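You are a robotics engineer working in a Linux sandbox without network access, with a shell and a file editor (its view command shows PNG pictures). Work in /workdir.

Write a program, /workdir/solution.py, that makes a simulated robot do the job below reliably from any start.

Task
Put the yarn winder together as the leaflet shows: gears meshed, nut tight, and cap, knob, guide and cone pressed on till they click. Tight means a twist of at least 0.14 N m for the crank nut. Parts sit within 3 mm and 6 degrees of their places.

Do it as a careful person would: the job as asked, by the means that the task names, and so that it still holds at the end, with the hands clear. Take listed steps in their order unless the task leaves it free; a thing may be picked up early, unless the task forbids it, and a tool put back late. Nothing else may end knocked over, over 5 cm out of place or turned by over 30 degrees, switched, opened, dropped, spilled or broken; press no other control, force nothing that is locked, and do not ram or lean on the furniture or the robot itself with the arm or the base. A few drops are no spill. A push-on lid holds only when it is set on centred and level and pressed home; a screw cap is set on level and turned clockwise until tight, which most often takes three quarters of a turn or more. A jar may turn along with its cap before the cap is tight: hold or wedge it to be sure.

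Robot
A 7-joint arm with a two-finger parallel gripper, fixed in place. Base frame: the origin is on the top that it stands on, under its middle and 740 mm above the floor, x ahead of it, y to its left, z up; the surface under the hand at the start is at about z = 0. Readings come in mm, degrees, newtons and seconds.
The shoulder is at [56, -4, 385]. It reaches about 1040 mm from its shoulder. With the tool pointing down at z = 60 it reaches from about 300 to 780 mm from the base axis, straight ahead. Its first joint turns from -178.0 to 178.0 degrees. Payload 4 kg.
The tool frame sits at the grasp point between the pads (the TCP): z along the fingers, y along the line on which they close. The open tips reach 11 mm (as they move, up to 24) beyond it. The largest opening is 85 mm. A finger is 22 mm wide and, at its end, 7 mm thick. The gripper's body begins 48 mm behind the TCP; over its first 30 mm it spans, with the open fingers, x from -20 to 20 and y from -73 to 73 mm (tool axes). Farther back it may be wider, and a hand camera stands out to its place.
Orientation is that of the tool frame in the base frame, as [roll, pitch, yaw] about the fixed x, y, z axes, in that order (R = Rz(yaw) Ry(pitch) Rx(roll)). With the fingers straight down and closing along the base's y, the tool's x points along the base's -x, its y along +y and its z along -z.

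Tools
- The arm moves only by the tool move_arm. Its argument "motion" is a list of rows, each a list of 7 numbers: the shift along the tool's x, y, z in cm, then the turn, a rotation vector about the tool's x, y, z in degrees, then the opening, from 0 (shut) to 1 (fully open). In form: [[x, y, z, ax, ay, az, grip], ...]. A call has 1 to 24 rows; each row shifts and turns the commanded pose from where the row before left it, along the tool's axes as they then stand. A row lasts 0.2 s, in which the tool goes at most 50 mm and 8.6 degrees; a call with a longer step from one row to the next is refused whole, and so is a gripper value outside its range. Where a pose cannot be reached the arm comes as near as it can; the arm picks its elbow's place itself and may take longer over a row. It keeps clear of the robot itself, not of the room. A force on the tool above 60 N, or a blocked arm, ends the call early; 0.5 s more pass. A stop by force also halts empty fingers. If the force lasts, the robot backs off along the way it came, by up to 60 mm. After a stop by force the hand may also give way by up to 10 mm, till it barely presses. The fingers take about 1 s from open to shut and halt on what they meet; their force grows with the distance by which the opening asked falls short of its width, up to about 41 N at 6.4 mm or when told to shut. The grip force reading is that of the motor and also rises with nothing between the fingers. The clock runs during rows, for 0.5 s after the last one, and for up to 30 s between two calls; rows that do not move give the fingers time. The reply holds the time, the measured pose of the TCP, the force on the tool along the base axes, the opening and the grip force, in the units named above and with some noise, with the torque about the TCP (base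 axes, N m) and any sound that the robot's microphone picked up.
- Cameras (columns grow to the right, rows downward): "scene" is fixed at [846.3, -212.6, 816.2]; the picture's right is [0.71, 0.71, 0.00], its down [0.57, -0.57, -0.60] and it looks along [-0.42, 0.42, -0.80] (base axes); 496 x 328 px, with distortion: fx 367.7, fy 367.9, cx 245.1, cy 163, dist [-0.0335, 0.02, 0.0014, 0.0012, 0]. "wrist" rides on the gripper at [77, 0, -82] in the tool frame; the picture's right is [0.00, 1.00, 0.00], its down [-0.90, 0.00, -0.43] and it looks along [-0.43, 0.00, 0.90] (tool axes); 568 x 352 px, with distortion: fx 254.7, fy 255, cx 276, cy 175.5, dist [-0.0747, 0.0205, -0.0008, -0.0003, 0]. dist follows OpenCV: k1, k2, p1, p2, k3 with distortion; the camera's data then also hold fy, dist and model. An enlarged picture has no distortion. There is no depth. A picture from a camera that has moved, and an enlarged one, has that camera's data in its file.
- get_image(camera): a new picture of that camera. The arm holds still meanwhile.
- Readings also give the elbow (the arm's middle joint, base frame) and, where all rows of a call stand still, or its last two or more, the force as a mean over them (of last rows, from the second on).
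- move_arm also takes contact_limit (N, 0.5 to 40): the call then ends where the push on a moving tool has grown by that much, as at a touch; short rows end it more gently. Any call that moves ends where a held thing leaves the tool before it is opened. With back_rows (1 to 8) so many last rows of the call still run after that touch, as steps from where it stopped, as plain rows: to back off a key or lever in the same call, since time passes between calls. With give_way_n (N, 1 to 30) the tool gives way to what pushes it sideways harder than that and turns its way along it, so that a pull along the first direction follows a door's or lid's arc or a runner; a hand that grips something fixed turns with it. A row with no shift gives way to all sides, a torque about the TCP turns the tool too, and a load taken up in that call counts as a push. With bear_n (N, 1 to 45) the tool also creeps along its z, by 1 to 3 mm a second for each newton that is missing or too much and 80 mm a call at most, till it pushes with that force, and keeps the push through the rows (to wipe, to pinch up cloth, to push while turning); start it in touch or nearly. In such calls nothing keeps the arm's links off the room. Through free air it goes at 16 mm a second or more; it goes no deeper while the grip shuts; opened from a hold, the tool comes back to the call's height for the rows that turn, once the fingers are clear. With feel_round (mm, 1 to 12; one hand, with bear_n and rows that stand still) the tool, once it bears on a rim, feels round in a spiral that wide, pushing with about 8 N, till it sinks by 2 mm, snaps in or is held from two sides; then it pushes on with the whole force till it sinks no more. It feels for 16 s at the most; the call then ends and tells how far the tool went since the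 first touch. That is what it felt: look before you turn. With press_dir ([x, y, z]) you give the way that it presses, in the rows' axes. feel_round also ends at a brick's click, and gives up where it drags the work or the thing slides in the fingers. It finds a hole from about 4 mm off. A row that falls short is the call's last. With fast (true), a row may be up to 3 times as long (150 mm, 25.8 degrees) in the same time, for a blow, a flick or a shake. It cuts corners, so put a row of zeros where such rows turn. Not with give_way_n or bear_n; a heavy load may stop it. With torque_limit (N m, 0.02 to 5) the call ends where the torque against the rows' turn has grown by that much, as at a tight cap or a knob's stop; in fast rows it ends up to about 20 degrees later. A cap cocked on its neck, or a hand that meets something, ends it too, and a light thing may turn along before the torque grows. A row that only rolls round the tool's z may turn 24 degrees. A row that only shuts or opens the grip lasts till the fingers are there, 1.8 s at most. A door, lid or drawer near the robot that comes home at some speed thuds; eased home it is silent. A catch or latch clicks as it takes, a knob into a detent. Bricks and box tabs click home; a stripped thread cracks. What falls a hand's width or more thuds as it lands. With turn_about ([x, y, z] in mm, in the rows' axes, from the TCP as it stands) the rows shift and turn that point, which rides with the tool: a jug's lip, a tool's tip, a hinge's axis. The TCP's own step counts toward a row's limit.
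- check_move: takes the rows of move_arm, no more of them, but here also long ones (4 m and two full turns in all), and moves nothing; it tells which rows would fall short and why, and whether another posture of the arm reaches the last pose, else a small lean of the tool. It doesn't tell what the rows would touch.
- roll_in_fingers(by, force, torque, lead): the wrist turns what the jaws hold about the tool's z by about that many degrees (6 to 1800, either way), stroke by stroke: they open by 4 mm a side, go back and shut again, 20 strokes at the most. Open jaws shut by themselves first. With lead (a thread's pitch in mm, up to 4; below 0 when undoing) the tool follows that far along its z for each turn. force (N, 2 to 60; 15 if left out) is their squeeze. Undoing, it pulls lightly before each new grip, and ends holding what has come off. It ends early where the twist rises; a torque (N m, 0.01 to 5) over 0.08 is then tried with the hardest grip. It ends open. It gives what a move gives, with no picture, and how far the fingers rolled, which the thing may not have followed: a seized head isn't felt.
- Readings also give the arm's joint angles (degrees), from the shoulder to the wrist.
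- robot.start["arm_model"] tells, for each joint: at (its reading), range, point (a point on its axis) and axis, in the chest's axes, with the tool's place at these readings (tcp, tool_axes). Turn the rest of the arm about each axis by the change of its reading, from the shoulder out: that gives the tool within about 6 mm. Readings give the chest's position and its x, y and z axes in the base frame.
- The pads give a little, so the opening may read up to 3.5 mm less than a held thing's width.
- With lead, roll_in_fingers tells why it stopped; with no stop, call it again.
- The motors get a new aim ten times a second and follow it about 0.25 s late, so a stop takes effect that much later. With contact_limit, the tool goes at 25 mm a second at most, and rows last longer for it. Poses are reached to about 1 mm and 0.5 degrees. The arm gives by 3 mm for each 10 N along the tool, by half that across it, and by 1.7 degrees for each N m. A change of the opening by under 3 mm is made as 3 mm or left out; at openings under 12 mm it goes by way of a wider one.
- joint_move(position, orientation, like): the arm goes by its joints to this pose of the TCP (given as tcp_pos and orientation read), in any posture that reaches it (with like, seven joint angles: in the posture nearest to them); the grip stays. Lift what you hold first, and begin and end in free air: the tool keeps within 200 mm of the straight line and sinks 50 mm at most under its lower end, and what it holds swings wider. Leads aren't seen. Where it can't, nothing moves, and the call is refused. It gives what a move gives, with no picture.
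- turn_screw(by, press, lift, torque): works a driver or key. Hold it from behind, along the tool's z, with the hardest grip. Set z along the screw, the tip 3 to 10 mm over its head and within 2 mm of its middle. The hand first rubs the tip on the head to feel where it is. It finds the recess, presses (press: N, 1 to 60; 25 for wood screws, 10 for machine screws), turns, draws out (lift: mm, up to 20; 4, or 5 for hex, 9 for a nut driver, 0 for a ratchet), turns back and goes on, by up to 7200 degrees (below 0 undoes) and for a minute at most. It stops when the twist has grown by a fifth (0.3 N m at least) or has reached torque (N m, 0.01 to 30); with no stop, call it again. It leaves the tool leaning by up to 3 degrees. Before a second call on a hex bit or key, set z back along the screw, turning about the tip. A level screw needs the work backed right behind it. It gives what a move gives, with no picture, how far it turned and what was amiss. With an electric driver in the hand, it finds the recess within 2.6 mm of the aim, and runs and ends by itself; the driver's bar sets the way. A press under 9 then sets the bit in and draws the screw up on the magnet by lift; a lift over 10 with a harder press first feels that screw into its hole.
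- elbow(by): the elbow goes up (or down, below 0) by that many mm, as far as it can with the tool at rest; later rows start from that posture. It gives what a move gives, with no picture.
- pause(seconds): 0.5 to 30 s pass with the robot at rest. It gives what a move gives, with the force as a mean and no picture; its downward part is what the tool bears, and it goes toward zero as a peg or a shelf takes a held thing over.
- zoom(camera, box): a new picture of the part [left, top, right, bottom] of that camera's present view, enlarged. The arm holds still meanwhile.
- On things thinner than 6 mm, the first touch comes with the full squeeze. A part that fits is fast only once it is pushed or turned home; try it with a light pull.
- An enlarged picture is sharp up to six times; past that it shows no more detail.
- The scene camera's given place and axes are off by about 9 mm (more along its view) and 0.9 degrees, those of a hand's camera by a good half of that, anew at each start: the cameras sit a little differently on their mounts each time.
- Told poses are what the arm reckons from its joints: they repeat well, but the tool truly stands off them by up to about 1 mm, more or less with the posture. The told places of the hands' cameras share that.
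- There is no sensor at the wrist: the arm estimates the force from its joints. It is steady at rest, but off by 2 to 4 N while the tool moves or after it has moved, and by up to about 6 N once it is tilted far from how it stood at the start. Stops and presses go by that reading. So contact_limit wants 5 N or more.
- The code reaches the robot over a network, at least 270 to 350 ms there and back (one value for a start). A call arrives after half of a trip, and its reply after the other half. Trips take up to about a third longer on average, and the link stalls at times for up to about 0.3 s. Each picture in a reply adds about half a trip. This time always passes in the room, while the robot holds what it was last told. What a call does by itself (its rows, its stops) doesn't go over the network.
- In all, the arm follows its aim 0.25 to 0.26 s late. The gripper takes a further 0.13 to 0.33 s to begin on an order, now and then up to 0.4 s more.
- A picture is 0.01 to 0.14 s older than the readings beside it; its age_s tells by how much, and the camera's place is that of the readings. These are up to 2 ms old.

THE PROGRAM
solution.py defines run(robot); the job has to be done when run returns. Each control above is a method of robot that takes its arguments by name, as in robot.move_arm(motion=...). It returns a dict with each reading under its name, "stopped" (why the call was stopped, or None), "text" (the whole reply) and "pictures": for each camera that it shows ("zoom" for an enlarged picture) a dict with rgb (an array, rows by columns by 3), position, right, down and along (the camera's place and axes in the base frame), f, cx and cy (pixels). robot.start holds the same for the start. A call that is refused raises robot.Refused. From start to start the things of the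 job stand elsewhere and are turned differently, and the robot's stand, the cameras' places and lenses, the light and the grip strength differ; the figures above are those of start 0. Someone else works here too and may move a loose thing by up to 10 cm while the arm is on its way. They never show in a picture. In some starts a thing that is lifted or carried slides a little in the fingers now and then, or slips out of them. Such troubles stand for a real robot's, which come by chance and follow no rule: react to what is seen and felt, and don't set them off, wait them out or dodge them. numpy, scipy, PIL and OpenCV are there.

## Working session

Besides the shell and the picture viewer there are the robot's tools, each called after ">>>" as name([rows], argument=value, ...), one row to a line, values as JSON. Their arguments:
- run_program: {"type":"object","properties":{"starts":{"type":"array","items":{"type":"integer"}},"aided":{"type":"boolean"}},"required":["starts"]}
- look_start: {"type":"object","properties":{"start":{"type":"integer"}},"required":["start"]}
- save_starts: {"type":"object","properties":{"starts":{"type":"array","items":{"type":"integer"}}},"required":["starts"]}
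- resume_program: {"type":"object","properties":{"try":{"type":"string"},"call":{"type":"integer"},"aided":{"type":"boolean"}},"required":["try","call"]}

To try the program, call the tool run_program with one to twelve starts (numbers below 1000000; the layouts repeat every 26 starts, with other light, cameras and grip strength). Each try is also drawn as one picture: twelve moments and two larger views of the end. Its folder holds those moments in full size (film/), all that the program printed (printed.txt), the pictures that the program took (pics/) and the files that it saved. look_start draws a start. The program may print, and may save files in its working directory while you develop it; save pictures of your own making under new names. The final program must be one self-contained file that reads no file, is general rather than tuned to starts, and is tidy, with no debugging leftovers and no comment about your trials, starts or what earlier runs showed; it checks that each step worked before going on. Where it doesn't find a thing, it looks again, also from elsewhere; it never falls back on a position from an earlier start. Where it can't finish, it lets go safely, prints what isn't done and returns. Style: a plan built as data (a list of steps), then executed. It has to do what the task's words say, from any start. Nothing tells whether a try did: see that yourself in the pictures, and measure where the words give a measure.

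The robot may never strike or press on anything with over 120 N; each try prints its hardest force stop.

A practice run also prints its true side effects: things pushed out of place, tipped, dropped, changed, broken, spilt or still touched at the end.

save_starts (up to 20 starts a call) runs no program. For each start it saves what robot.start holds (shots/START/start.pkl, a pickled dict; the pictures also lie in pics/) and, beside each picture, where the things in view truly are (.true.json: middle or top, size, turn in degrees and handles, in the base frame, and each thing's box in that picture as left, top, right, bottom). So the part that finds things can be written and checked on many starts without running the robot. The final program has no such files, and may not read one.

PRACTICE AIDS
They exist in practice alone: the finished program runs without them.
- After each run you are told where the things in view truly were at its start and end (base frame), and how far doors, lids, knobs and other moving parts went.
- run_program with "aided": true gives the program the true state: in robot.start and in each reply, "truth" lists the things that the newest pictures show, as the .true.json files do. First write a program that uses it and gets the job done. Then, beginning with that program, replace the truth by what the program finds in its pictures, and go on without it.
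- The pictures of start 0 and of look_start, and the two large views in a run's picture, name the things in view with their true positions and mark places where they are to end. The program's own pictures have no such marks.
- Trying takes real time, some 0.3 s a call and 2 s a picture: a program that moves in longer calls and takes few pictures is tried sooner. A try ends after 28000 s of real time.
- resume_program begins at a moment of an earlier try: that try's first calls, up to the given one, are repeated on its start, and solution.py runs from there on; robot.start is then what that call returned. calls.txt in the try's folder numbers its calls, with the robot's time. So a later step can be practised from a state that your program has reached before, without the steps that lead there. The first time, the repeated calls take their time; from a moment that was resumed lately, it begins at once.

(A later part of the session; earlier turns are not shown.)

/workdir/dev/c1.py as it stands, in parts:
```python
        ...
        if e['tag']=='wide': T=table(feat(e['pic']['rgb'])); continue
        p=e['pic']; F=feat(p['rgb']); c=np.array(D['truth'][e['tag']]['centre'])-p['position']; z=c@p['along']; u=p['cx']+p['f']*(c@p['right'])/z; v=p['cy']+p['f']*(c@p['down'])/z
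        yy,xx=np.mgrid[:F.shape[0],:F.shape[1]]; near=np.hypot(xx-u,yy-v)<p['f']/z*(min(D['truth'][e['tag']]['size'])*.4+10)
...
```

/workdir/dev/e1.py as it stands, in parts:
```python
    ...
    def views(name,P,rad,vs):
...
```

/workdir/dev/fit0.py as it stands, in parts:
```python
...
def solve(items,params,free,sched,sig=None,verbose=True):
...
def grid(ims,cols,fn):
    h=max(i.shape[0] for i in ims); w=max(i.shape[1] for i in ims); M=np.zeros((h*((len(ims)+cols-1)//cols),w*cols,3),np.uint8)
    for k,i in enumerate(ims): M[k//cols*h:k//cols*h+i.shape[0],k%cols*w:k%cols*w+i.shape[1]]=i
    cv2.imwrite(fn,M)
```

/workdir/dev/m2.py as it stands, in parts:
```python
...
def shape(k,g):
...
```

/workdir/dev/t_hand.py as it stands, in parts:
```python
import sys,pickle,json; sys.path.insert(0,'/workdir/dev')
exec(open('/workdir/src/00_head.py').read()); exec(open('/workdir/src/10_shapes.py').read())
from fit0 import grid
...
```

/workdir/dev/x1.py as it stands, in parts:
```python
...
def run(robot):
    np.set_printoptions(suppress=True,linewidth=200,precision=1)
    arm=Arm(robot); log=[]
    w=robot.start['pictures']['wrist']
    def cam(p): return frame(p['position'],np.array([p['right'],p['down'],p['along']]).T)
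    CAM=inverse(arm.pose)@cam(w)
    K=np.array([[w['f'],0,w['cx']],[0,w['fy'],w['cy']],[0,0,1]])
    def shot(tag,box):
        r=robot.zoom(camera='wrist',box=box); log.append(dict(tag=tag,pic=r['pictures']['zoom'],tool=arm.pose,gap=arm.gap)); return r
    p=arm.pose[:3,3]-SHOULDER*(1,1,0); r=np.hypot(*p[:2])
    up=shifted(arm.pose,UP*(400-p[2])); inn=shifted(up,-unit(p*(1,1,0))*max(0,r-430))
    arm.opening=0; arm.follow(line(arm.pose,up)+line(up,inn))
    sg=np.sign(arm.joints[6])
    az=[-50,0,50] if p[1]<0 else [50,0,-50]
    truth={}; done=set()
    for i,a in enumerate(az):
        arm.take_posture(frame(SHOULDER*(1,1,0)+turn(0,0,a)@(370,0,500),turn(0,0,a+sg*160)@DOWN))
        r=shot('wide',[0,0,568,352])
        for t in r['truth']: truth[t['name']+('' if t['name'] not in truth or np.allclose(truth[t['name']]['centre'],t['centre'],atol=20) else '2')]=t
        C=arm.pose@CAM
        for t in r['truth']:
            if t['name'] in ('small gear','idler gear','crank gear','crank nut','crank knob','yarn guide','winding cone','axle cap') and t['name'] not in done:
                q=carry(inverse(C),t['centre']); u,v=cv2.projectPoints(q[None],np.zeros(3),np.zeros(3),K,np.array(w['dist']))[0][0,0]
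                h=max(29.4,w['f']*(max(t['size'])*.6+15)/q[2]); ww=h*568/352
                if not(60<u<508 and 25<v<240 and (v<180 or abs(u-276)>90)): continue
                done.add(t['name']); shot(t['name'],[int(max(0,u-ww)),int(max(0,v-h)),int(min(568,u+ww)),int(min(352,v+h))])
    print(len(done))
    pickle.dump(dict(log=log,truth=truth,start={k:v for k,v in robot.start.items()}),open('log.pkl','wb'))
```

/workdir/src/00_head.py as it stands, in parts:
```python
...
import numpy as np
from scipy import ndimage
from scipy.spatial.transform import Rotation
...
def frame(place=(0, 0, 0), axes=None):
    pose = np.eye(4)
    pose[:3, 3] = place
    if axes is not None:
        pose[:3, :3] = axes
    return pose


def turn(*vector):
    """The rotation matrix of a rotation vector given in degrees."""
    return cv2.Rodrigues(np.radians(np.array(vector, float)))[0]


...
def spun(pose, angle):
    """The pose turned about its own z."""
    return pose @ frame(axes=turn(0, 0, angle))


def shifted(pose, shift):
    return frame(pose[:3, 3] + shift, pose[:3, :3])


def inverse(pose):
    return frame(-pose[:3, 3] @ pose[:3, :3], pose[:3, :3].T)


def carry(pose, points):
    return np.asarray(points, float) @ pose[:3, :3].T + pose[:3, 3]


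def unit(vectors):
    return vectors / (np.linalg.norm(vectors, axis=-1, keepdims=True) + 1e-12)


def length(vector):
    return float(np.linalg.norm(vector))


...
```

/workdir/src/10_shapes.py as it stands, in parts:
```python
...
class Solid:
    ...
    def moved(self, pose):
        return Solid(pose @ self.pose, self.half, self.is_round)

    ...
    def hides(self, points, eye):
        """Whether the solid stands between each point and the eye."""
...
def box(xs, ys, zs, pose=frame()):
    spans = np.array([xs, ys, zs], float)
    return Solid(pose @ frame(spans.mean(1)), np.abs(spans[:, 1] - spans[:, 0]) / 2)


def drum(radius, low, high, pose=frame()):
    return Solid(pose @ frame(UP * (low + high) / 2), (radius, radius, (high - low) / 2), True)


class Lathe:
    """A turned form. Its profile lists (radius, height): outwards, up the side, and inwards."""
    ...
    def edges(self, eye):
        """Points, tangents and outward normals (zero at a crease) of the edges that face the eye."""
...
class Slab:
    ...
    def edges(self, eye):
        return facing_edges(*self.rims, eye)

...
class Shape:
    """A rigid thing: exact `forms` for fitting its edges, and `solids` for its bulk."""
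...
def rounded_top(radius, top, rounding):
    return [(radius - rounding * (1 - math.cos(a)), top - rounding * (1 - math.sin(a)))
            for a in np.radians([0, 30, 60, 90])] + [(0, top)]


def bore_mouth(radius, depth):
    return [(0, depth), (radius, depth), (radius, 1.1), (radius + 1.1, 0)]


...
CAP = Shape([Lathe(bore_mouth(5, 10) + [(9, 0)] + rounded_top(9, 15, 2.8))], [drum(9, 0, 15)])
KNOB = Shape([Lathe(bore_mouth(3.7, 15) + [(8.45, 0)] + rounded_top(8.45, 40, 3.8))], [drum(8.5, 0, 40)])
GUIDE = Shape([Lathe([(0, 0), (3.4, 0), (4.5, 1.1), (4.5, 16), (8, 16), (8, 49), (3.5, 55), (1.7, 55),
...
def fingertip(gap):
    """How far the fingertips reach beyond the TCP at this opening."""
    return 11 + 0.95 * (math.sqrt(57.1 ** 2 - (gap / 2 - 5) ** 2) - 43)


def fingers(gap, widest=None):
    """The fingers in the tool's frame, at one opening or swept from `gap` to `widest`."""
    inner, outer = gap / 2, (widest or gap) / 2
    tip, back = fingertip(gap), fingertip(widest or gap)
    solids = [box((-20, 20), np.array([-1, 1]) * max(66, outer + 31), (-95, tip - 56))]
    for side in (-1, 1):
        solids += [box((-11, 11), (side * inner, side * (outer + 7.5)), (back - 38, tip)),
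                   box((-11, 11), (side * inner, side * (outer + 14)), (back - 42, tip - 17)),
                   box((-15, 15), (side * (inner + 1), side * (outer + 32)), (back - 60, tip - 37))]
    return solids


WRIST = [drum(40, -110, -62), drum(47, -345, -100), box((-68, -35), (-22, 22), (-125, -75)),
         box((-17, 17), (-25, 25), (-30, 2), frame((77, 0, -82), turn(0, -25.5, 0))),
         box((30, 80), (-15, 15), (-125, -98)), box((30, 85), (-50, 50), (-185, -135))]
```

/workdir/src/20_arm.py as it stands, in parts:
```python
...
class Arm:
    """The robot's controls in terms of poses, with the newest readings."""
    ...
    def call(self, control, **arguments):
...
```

```bash
cd /workdir && cat > dev/c2.py <<'EOF'
import pickle,glob,cv2,numpy as np,sys
sys.path.insert(0,'dev'); from fit0 import grid
def feat(rgb):
    L=np.log(cv2.GaussianBlur(rgb.astype(np.float32),(0,0),0.8)+8); return np.dstack([L[...,0]-L[...,1],L[...,2]-L[...,1],L.mean(2)])
def table(F):
    b=F[...,1]-F[...,0]; m=(b>0.2)&(F[...,2]>3.6); return np.median(F[m],0)
ims=[]
for f,k in (('013_start52',2),('013_start61',1),('014_start66',0)):
    D=pickle.load(open(f'runs/{f}/log.pkl','rb')); e=[e for e in D['log'] if e['tag']=='wide'][k]; F=feat(e['pic']['rgb']); T=table(F); G=F-T
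    b=(G[...,0]-G[...,1])/0.4
    ims+=[e['pic']['rgb'][:,:,::-1],cv2.applyColorMap(np.clip(64+b*128,0,255).astype(np.uint8),cv2.COLORMAP_TURBO)]
grid(ims,2,'out/a.png')
EOF
python dev/c2.py
```

```text
(no output)
```

View /workdir/out/a.png

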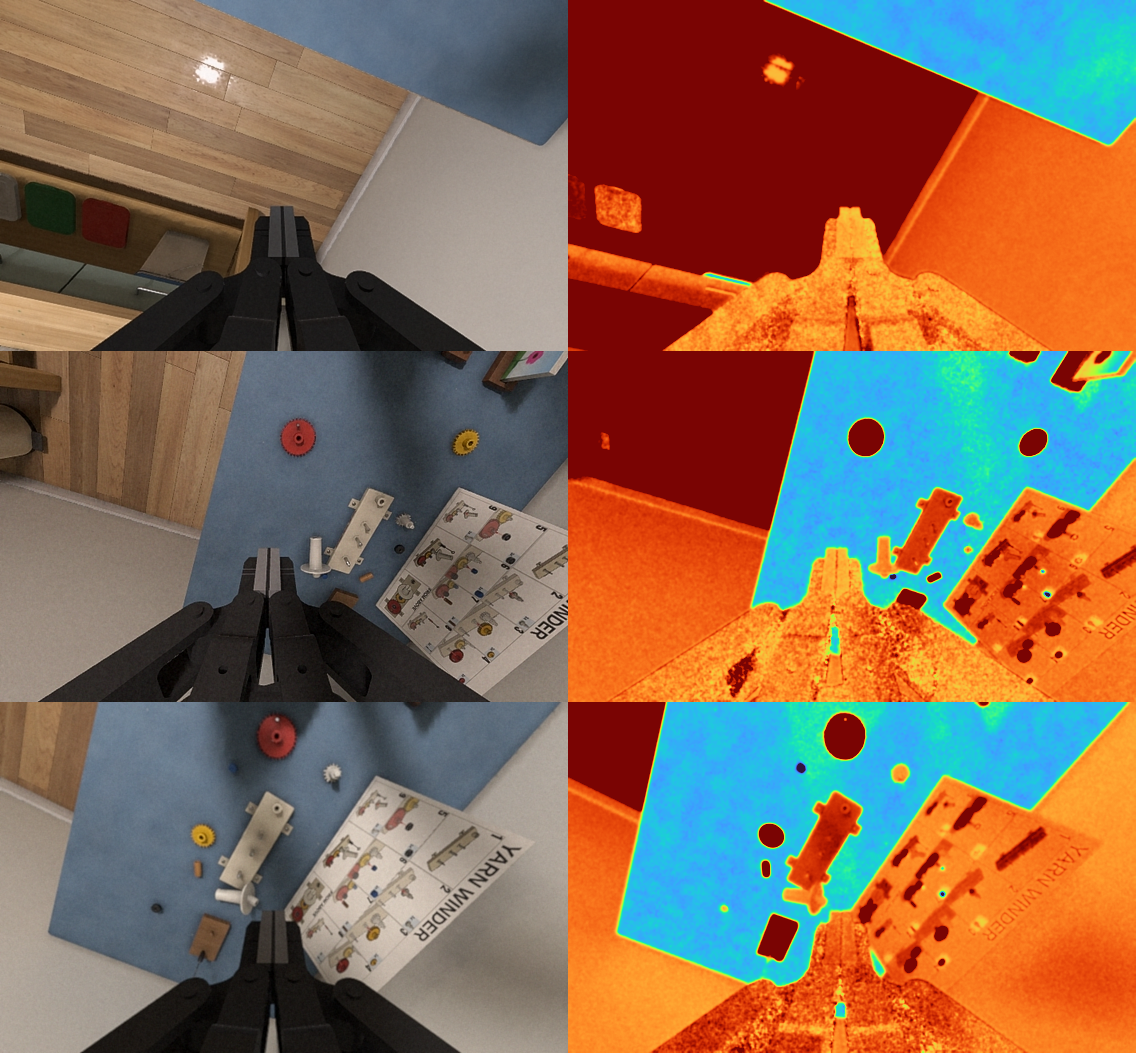

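```bash
cd /workdir && cat > src/30_vision.py <<'EOF'


# --------------------------------------------------------------------------------------- vision

@dataclass(frozen=True)
class Colour:
    """A wedge about grey in the plane of log(red / green) and log(blue / green)."""
    hue: float
    least: float
    most: float
    width: float
    flare: float = 0.0


TABLE = Colour(136, 0.135, 0.48, 0.12)
BLUE = Colour(134, 0.47, 2.0, 0.2)
GREY = Colour(-55, -0.145, 0.07, 0.08)
CREAM = Colour(-70, 0.06, 0.24, 0.07)
RED = Colour(-3, 0.2, 3.0, 0.03, 0.25)
YELLOW = Colour(-79, 0.35, 3.0, 0.02, 0.18)
WOOD = Colour(-55, 0.2, 0.7, 0.03, 0.2)
BROWN = Colour(-47, 0.17, 0.5, 0.03, 0.2)
GREY_FROM_TABLE = np.array([0.205, -0.195], np.float32)


def picture_pose(picture):
    axes = np.array([picture['right'], picture['down'], picture['along']], float).T
    return frame(picture['position'], Rotation.from_matrix(axes).as_matrix())


def sample(image, pixels):
    """The image's values at an array of pixels that has two axes before the last."""
    pixels = np.clip(pixels, -9, 9999).astype(np.float32)
    return cv2.remap(image, pixels[..., 0], pixels[..., 1], cv2.INTER_LINEAR)


def outlines(corners, size, grow=0):
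    """A mask of the convex hulls of some sets of pixels."""
    mask = np.zeros(size, np.uint8)
    for pixels in corners:
        hull = cv2.convexHull(np.round(np.clip(pixels, -9999, 9999) * 8).astype(np.int32))
        cv2.fillConvexPoly(mask, hull, 1, shift=3)
    return (cv2.dilate(mask, np.ones((2 * grow + 1,) * 2)) if grow else mask) > 0


class View:
    """One undistorted picture of the hand camera."""

    def __init__(self, picture, camera, gap):
        self.camera, self.told = camera, picture_pose(picture)
        self.tool = self.told @ inverse(camera.place)
        self.hand = [solid.moved(self.tool) for solid in fingers(gap)]
        self.focal, self.centre = picture['f'], np.array([picture['cx'], picture['cy']])
        self.size = picture['rgb'].shape[:2]
        self.logs = np.log(cv2.GaussianBlur(np.asarray(picture['rgb'], np.float32), (0, 0), 0.8) + 8)
        self.chroma = self.logs[..., ::2] - self.logs[..., 1:2]

    @property
    def eye(self):
        return self.told @ self.camera.error

    def project(self, points):
        local = carry(inverse(self.eye), points)
        return local[..., :2] / np.maximum(local[..., 2:], 1e-3) * self.focal + self.centre

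    def shows(self, points, blockers=(), border=3):
        """Which points lie in the picture with neither the hand nor a blocker in front."""
        pixels, eye = self.project(points), self.eye[:3, 3]
        seen = ((pixels >= border) & (pixels < np.array(self.size[::-1]) - 1 - border)).all(-1)
        for solid in (*self.hand, *blockers):
            seen[seen] = ~solid.hides(points[seen], eye)
        return seen

    def grain(self, point):
        """How many mm a pixel spans at the point."""
        return carry(inverse(self.eye), point)[2] / self.focal

    def at_height(self, pixel, height):
        ray = self.eye[:3, :3] @ (*(pixel - self.centre) / self.focal, 1)
        return self.eye[:3, 3] + ray * (height - self.eye[2, 3]) / ray[2]

    def cover(self, solids, grow=0):
        return outlines([self.project(solid.corners) for solid in solids], self.size, grow)

    def likeness(self, colour):
        """For each pixel, from 0 to 1, how surely it has the colour."""
        axes = turn(0, 0, colour.hue)[:2, :2].astype(np.float32)
        along, across = cv2.split(cv2.transform(self.chroma - self.camera.grey, axes.T))
        inside = np.minimum(np.minimum(along - colour.least, colour.most - along),
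                            colour.width + colour.flare * along - np.abs(across))
        return np.clip(0.5 + inside / 0.04, 0, 1)


class Camera:
    """The hand camera, with the error of its told place and the tint in which it shows grey."""

    def __init__(self, arm):
        picture = arm.robot.start['pictures']['wrist']
        self.arm = arm
        self.place = inverse(arm.pose) @ picture_pose(picture)
        self.error = frame()
        self.grey = None
        self.lens = np.array([[picture['f'], 0, picture['cx']], [0, picture['f'], picture['cy']], [0, 0, 1]])
        self.distortion = np.array(picture.get('dist', np.zeros(5)), float)
        self.size = np.array(picture['rgb'].shape[1::-1])

    def take(self, corners):
        reply = self.arm.call('zoom', camera='wrist', box=[int(round(c)) for c in corners])
        return View(reply['pictures']['zoom'], self, self.arm.gap)

    def wide(self):
        return self.take([0, 0, *self.size])

    def close(self, point, radius):
        """An enlarged picture of a ball about the point."""
        local = carry(inverse(self.arm.pose @ self.place @ self.error), point)
        local[2] = max(local[2], 0.5 * length(local))
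        pixel = cv2.projectPoints(local[None], np.zeros(3), np.zeros(3), self.lens, self.distortion)[0][0, 0]
        half = self.size * np.clip(self.lens[0, 0] * radius * length(local) / local[2] ** 2 / self.size[1], 1 / 12, 0.5)
        pixel = np.clip(pixel, half, self.size - half)
        return self.take([*pixel - half, *pixel + half])

    def balance(self, views):
        """Learns the tint of grey from the table, the bluest large thing in the views."""
        chroma = np.vstack([view.chroma[view.logs.mean(2) > 3.8] for view in views])
        blueness = chroma[:, 1] - chroma[:, 0]
        self.grey = np.median(chroma[blueness > np.percentile(blueness, 97) - 0.15], 0) + GREY_FROM_TABLE


def find_edges(view, like, shape, pose, reach, blockers):
    """Seeks the shape's edges within `reach` mm of where the pose puts them.

    Gives for each edge point in view its place, the direction of the search, the offset found
    and a weight, and also what share of the points was in view.
    """
    eye = view.eye[:3, 3]
    points, tangents, outward = shape.edges(carry(inverse(pose), eye))
    points = carry(pose, points)
    seen = view.shows(points, blockers)
    points, tangents, outward = points[seen], tangents[seen] @ pose[:3, :3].T, outward[seen] @ pose[:3, :3].T
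    if len(points) < 4:
        return np.zeros((0, 3)), np.zeros((0, 3)), np.zeros(0), np.zeros(0), 0.0
    across = unit(np.cross(points - eye, tangents))
    across[(across * outward).sum(1) < 0] *= -1
    grain = view.grain(points.mean(0))
    reach = max(reach, 2 * grain)
    count = math.ceil(2 * reach / grain) + 6
    offsets = np.arange(-count, count + 1) * grain / 2
    pixels = view.project(points)
    strides = view.project(points + across) - pixels
    lines = pixels[:, None] + strides[:, None] * offsets[:, None]
    aside = unit(strides[:, None, ::-1] * (1, -1))
    profiles = np.mean([sample(view.logs, lines + aside * k) for k in (-1.5, 0, 1.5)], 0)
    slope = np.linalg.norm(profiles[:, 6:-4] - profiles[:, 4:-6], axis=2)
    before, peak, after = slope[:, :-2], slope[:, 1:-1], slope[:, 2:]
    colours = sample(like, lines)
    inner, outer = colours[:, :-12], colours[:, 12:]
    fitting = np.where(outward.any(1)[:, None], (0.15 + 0.85 * inner) * (1 - 0.35 * outer), 0.7)
    weights = np.clip((peak - 0.015) / 0.07, 0, 1) * fitting * (peak >= after) * (peak > before)
    offsets = offsets[6:-6]
    best = np.arange(len(points)), (weights * np.exp(-(offsets / reach) ** 2)).argmax(1)
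    bend = np.minimum(before[best] - 2 * peak[best] + after[best], -1e-9)
    found = offsets[best[1]] + np.clip((before[best] - after[best]) / bend, -1, 1) * grain / 4
    return points, across, found, weights[best], seen.mean()


def fit(thing, pose, views, slack, blockers=(), axes=np.eye(3), reaches=(4, 2, 1, 0.6), camera_slack=None):
    """Moves the pose until the thing's edges lie on those in the views; gives it with a score of 0 to 1.

    `slack` says how far it may be off along and about `axes`. With `camera_slack`, the error of
    the camera's told place is fitted along with it.
    """
    likes = [view.likeness(thing.colour) for view in views]
    stiffness = 1 / np.r_[slack, np.full(6, 1e-3) if camera_slack is None else camera_slack] ** 2
    total, score = np.zeros(12), 0.0
    for reach in reaches:
        pivot = carry(pose, thing.shape.middle)
        rows, offsets, weights, grains, shares = [], [], [], [], []
        for view, like in zip(views, likes):
            points, across, found, weight, share = find_edges(view, like, thing.shape, pose, reach, blockers)
            eye = view.eye
            rows.append(np.c_[across @ axes, np.radians(np.cross(points - pivot, across) @ axes),
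                              -across @ eye[:3, :3], -np.radians(np.cross(points - eye[:3, 3], across) @ eye[:3, :3])])
            offsets.append(found)
            weights.append(weight)
            grains.append(np.full(len(found), view.grain(pivot)))
            shares.append(share)
        rows, offsets, weights, grains = map(np.concatenate, (rows, offsets, weights, grains))
        if len(rows) < 8:
            return pose, 0.0
        noise, step = np.maximum(0.25, 0.7 * grains), np.zeros(12)
        for spread in np.linspace(reach, reach / 4, 8):
            trust = weights / (1 + ((offsets - rows @ step) / np.maximum(spread, noise)) ** 2) ** 2 / (2 * noise) ** 2
            step = np.linalg.solve(rows.T @ (rows * trust[:, None]) + np.diag(stiffness),
                                   rows.T @ (offsets * trust) - stiffness * total)
        total += step
        pose = frame(pivot + axes @ step[:3], turn(*axes @ step[3:6])) @ shifted(pose, -pivot)
        if camera_slack is not None:
            views[0].camera.error = views[0].camera.error @ frame(step[6:9], turn(*step[9:]))
        agreement = weights * np.exp(-((offsets - rows @ step) / (2 * noise)) ** 2)
        score = agreement.mean() * min(1.0, 2 * max(shares))
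    return pose, float(score)


def match_silhouettes(view, evidence, shape, poses):
    """Slides each pose, at its height, to where its silhouette takes in the most evidence.

    The poses share the place of their middle. Gives them best first, each with its mean evidence.
    """
    cells = 64
    middle = carry(poses[0], shape.middle)
    scale = shape.radius / 16 / view.grain(middle)
    corner = view.project(middle) - scale * cells / 2
    patch = sample(cv2.GaussianBlur(evidence, (0, 0), scale / 2.5),
                   corner + scale * np.dstack(np.meshgrid(*[np.arange(cells)] * 2)))
    corners = [(view.project(solid.corners @ poses[:, :3, :3].transpose(0, 2, 1) + poses[:, None, :3, 3]) - corner) / scale
               for solid in shape.solids]
    stamps = np.array([outlines(pixels, (cells, cells)) for pixels in zip(*corners)], np.float32)
    sums = fft.irfft2(fft.rfft2(patch) * fft.rfft2(stamps).conj())
    sums = np.roll(sums, (14, 14), (1, 2))[:, :29, :29].reshape(len(poses), -1)
    matches = []
    for i in np.argsort(-sums.max(1))[:200]:
        down, right = np.array(divmod(sums[i].argmax(), 29)) - 14
        was = carry(poses[i], shape.middle)
        now = view.at_height(view.project(was) + scale * np.array([right, down]), was[2])
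        matches.append((shifted(poses[i], now - was), sums[i].max() / stamps[i].sum()))
    return matches
EOF
sed -i 's/from scipy import ndimage/from scipy import fft, ndimage/' src/00_head.py
cat > dev/c3.py <<'EOF'
# colour check of base: cream chroma relative to grey
import pickle,glob,cv2,numpy as np,sys
sys.path.insert(0,'dev'); from fit0 import grid
exec(''.join(open(f).read() for f in sorted(glob.glob('src/[0-3]*.py'))))
class FR: pass
def load(f):
    D=pickle.load(open(f,'rb')); r=FR(); r.start=D['start']; arm=Arm(r); cam=Camera(arm)
    V=[(e['tag'],View(e['pic'],cam,e['gap']),e['pic']['rgb']) for e in D['log']]; cam.balance([v for t,v,_ in V if t=='wide']); return D,cam,V
if __name__=='__main__':
    pal={TABLE:(90,40,0),BLUE:(255,120,0),GREY:(255,255,255),CREAM:(120,220,160),RED:(0,0,255),YELLOW:(0,255,255),WOOD:(0,128,255),BROWN:(128,0,100)}
    ims=[]
    for f,tags in (('013_start52',[('wide',2),('winding cone',0)]),('014_start65',[('wide',1),('winding cone',0)]),('014_start73',[('wide',1),('yarn guide',0)])):
        D,cam,V=load(f'runs/{f}/log.pkl')
        for tag,k in tags:
            t,v,rgb=[x for x in V if x[0]==tag][k if f!='013_start52' or tag!='wide' else 0]; im=np.zeros(rgb.shape,np.float32)
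            for c,p in pal.items(): im+=v.likeness(c)[...,None]*np.array(p)
            im[v.cover(v.hand)]*=0.5
            ims+=[np.clip(im,0,255).astype(np.uint8)]
    grid(ims,2,'out/a.png')
EOF
python dev/c3.py
```

```text
(no output)
```

View /workdir/out/a.png

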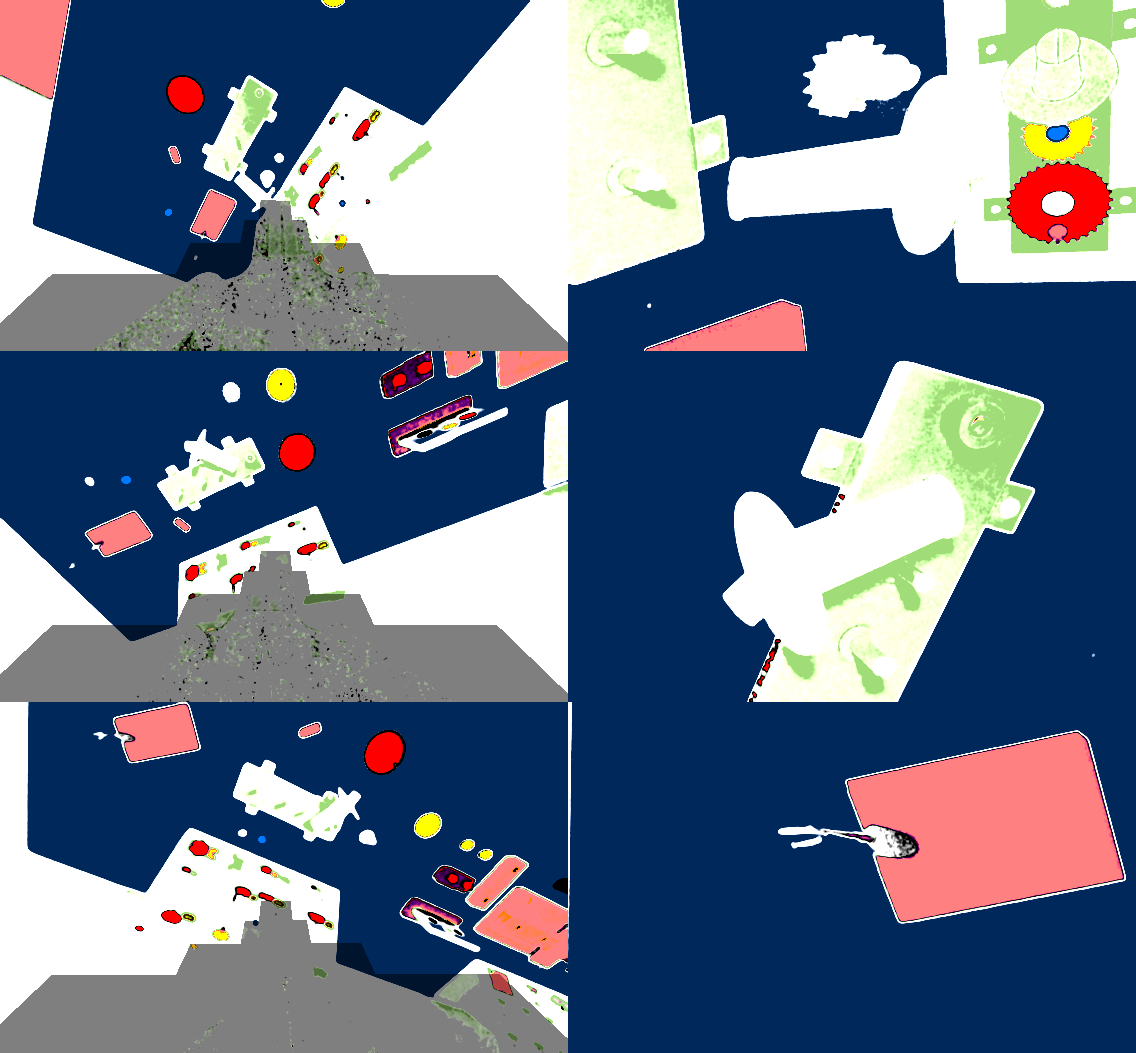

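```bash
cd /workdir && python - <<'EOF'
s=open('src/10_shapes.py').read()
a=s.index("def fingers("); b=s.index("WRIST = ")
s=s[:a]+'''def fingers(gap, widest=None):
    """The fingers in the tool's frame, at one opening or swept from `gap` to `widest`."""
    inner, outer = gap / 2, (widest or gap) / 2
    tip, back = fingertip(gap), fingertip(widest or gap)
    link = frame((0, outer + 25, back - 51), turn(-140 - 1.1 * outer, 0, 0))
    finger = [box((-11, 11), (inner, outer + 7.5), (back - 38, tip)),
              box((-11, 11), (inner, outer + 14), (back - 42, tip - 17)),
              box((-19, 19), (inner + 2, outer + 16), (-70, tip - 39)),
              box((-14, 14), (inner + 2, outer + 30), (back - 60, tip - 42)),
              box((-14, 14), (-8, 8), (-6, 55), link)]
    return finger + [solid.moved(spun(frame(), 180)) for solid in finger] + [box((-20, 20), (-62, 62), (-95, -60))]


WRIST = [drum(40, -110, -64), drum(47, -345, -100), box((-68, -35), (-22, 22), (-135, -75)),
         box((-17, 17), (-25, 25), (-38, 2), frame((77, 0, -82), turn(0, -25.5, 0))),
         box((30, 80), (-15, 15), (-135, -98)), box((30, 85), (-50, 50), (-195, -135))]
'''
s=s.replace("""KNOB = Shape([Lathe(bore_mouth(3.7, 15) + [(8.45, 0)] + rounded_top(8.45, 40, 3.8))], [drum(8.5, 0, 40)])""","""KNOB = Shape([Lathe(bore_mouth(3.7, 15) + [(8.45, 0)] + rounded_top(8.45, 40, 3.8))], [drum(8.5, 0, 40)])""")
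open('src/10_shapes.py','w').write(s)
EOF
cat > dev/c4.py <<'EOF'
exec(open('dev/c3.py').read().split("if __name__")[0])
ims=[]
D,cam,V=load('runs/013_start61/log.pkl'); t,v,rgb=V[0]
im=rgb[:,:,::-1].copy(); m=v.cover(v.hand); im[m^(cv2.erode(m.astype(np.uint8),np.ones((3,3)))>0)]=(0,255,0); ims.append(im)
L=pickle.load(open('runs/010_start8/log.pkl','rb')); e=L['log'][0]; r=FR(); r.start=L['start']; cam=Camera(Arm(r)); v=View(e['pic'],cam,85.3)
im=e['pic']['rgb'][:,:,::-1].copy(); m=v.cover(v.hand); im[m^(cv2.erode(m.astype(np.uint8),np.ones((3,3)))>0)]=(0,255,0); ims.append(im)
grid(ims,2,'out/a.png')
EOF
python dev/c4.py
```

```text
(no output)
```

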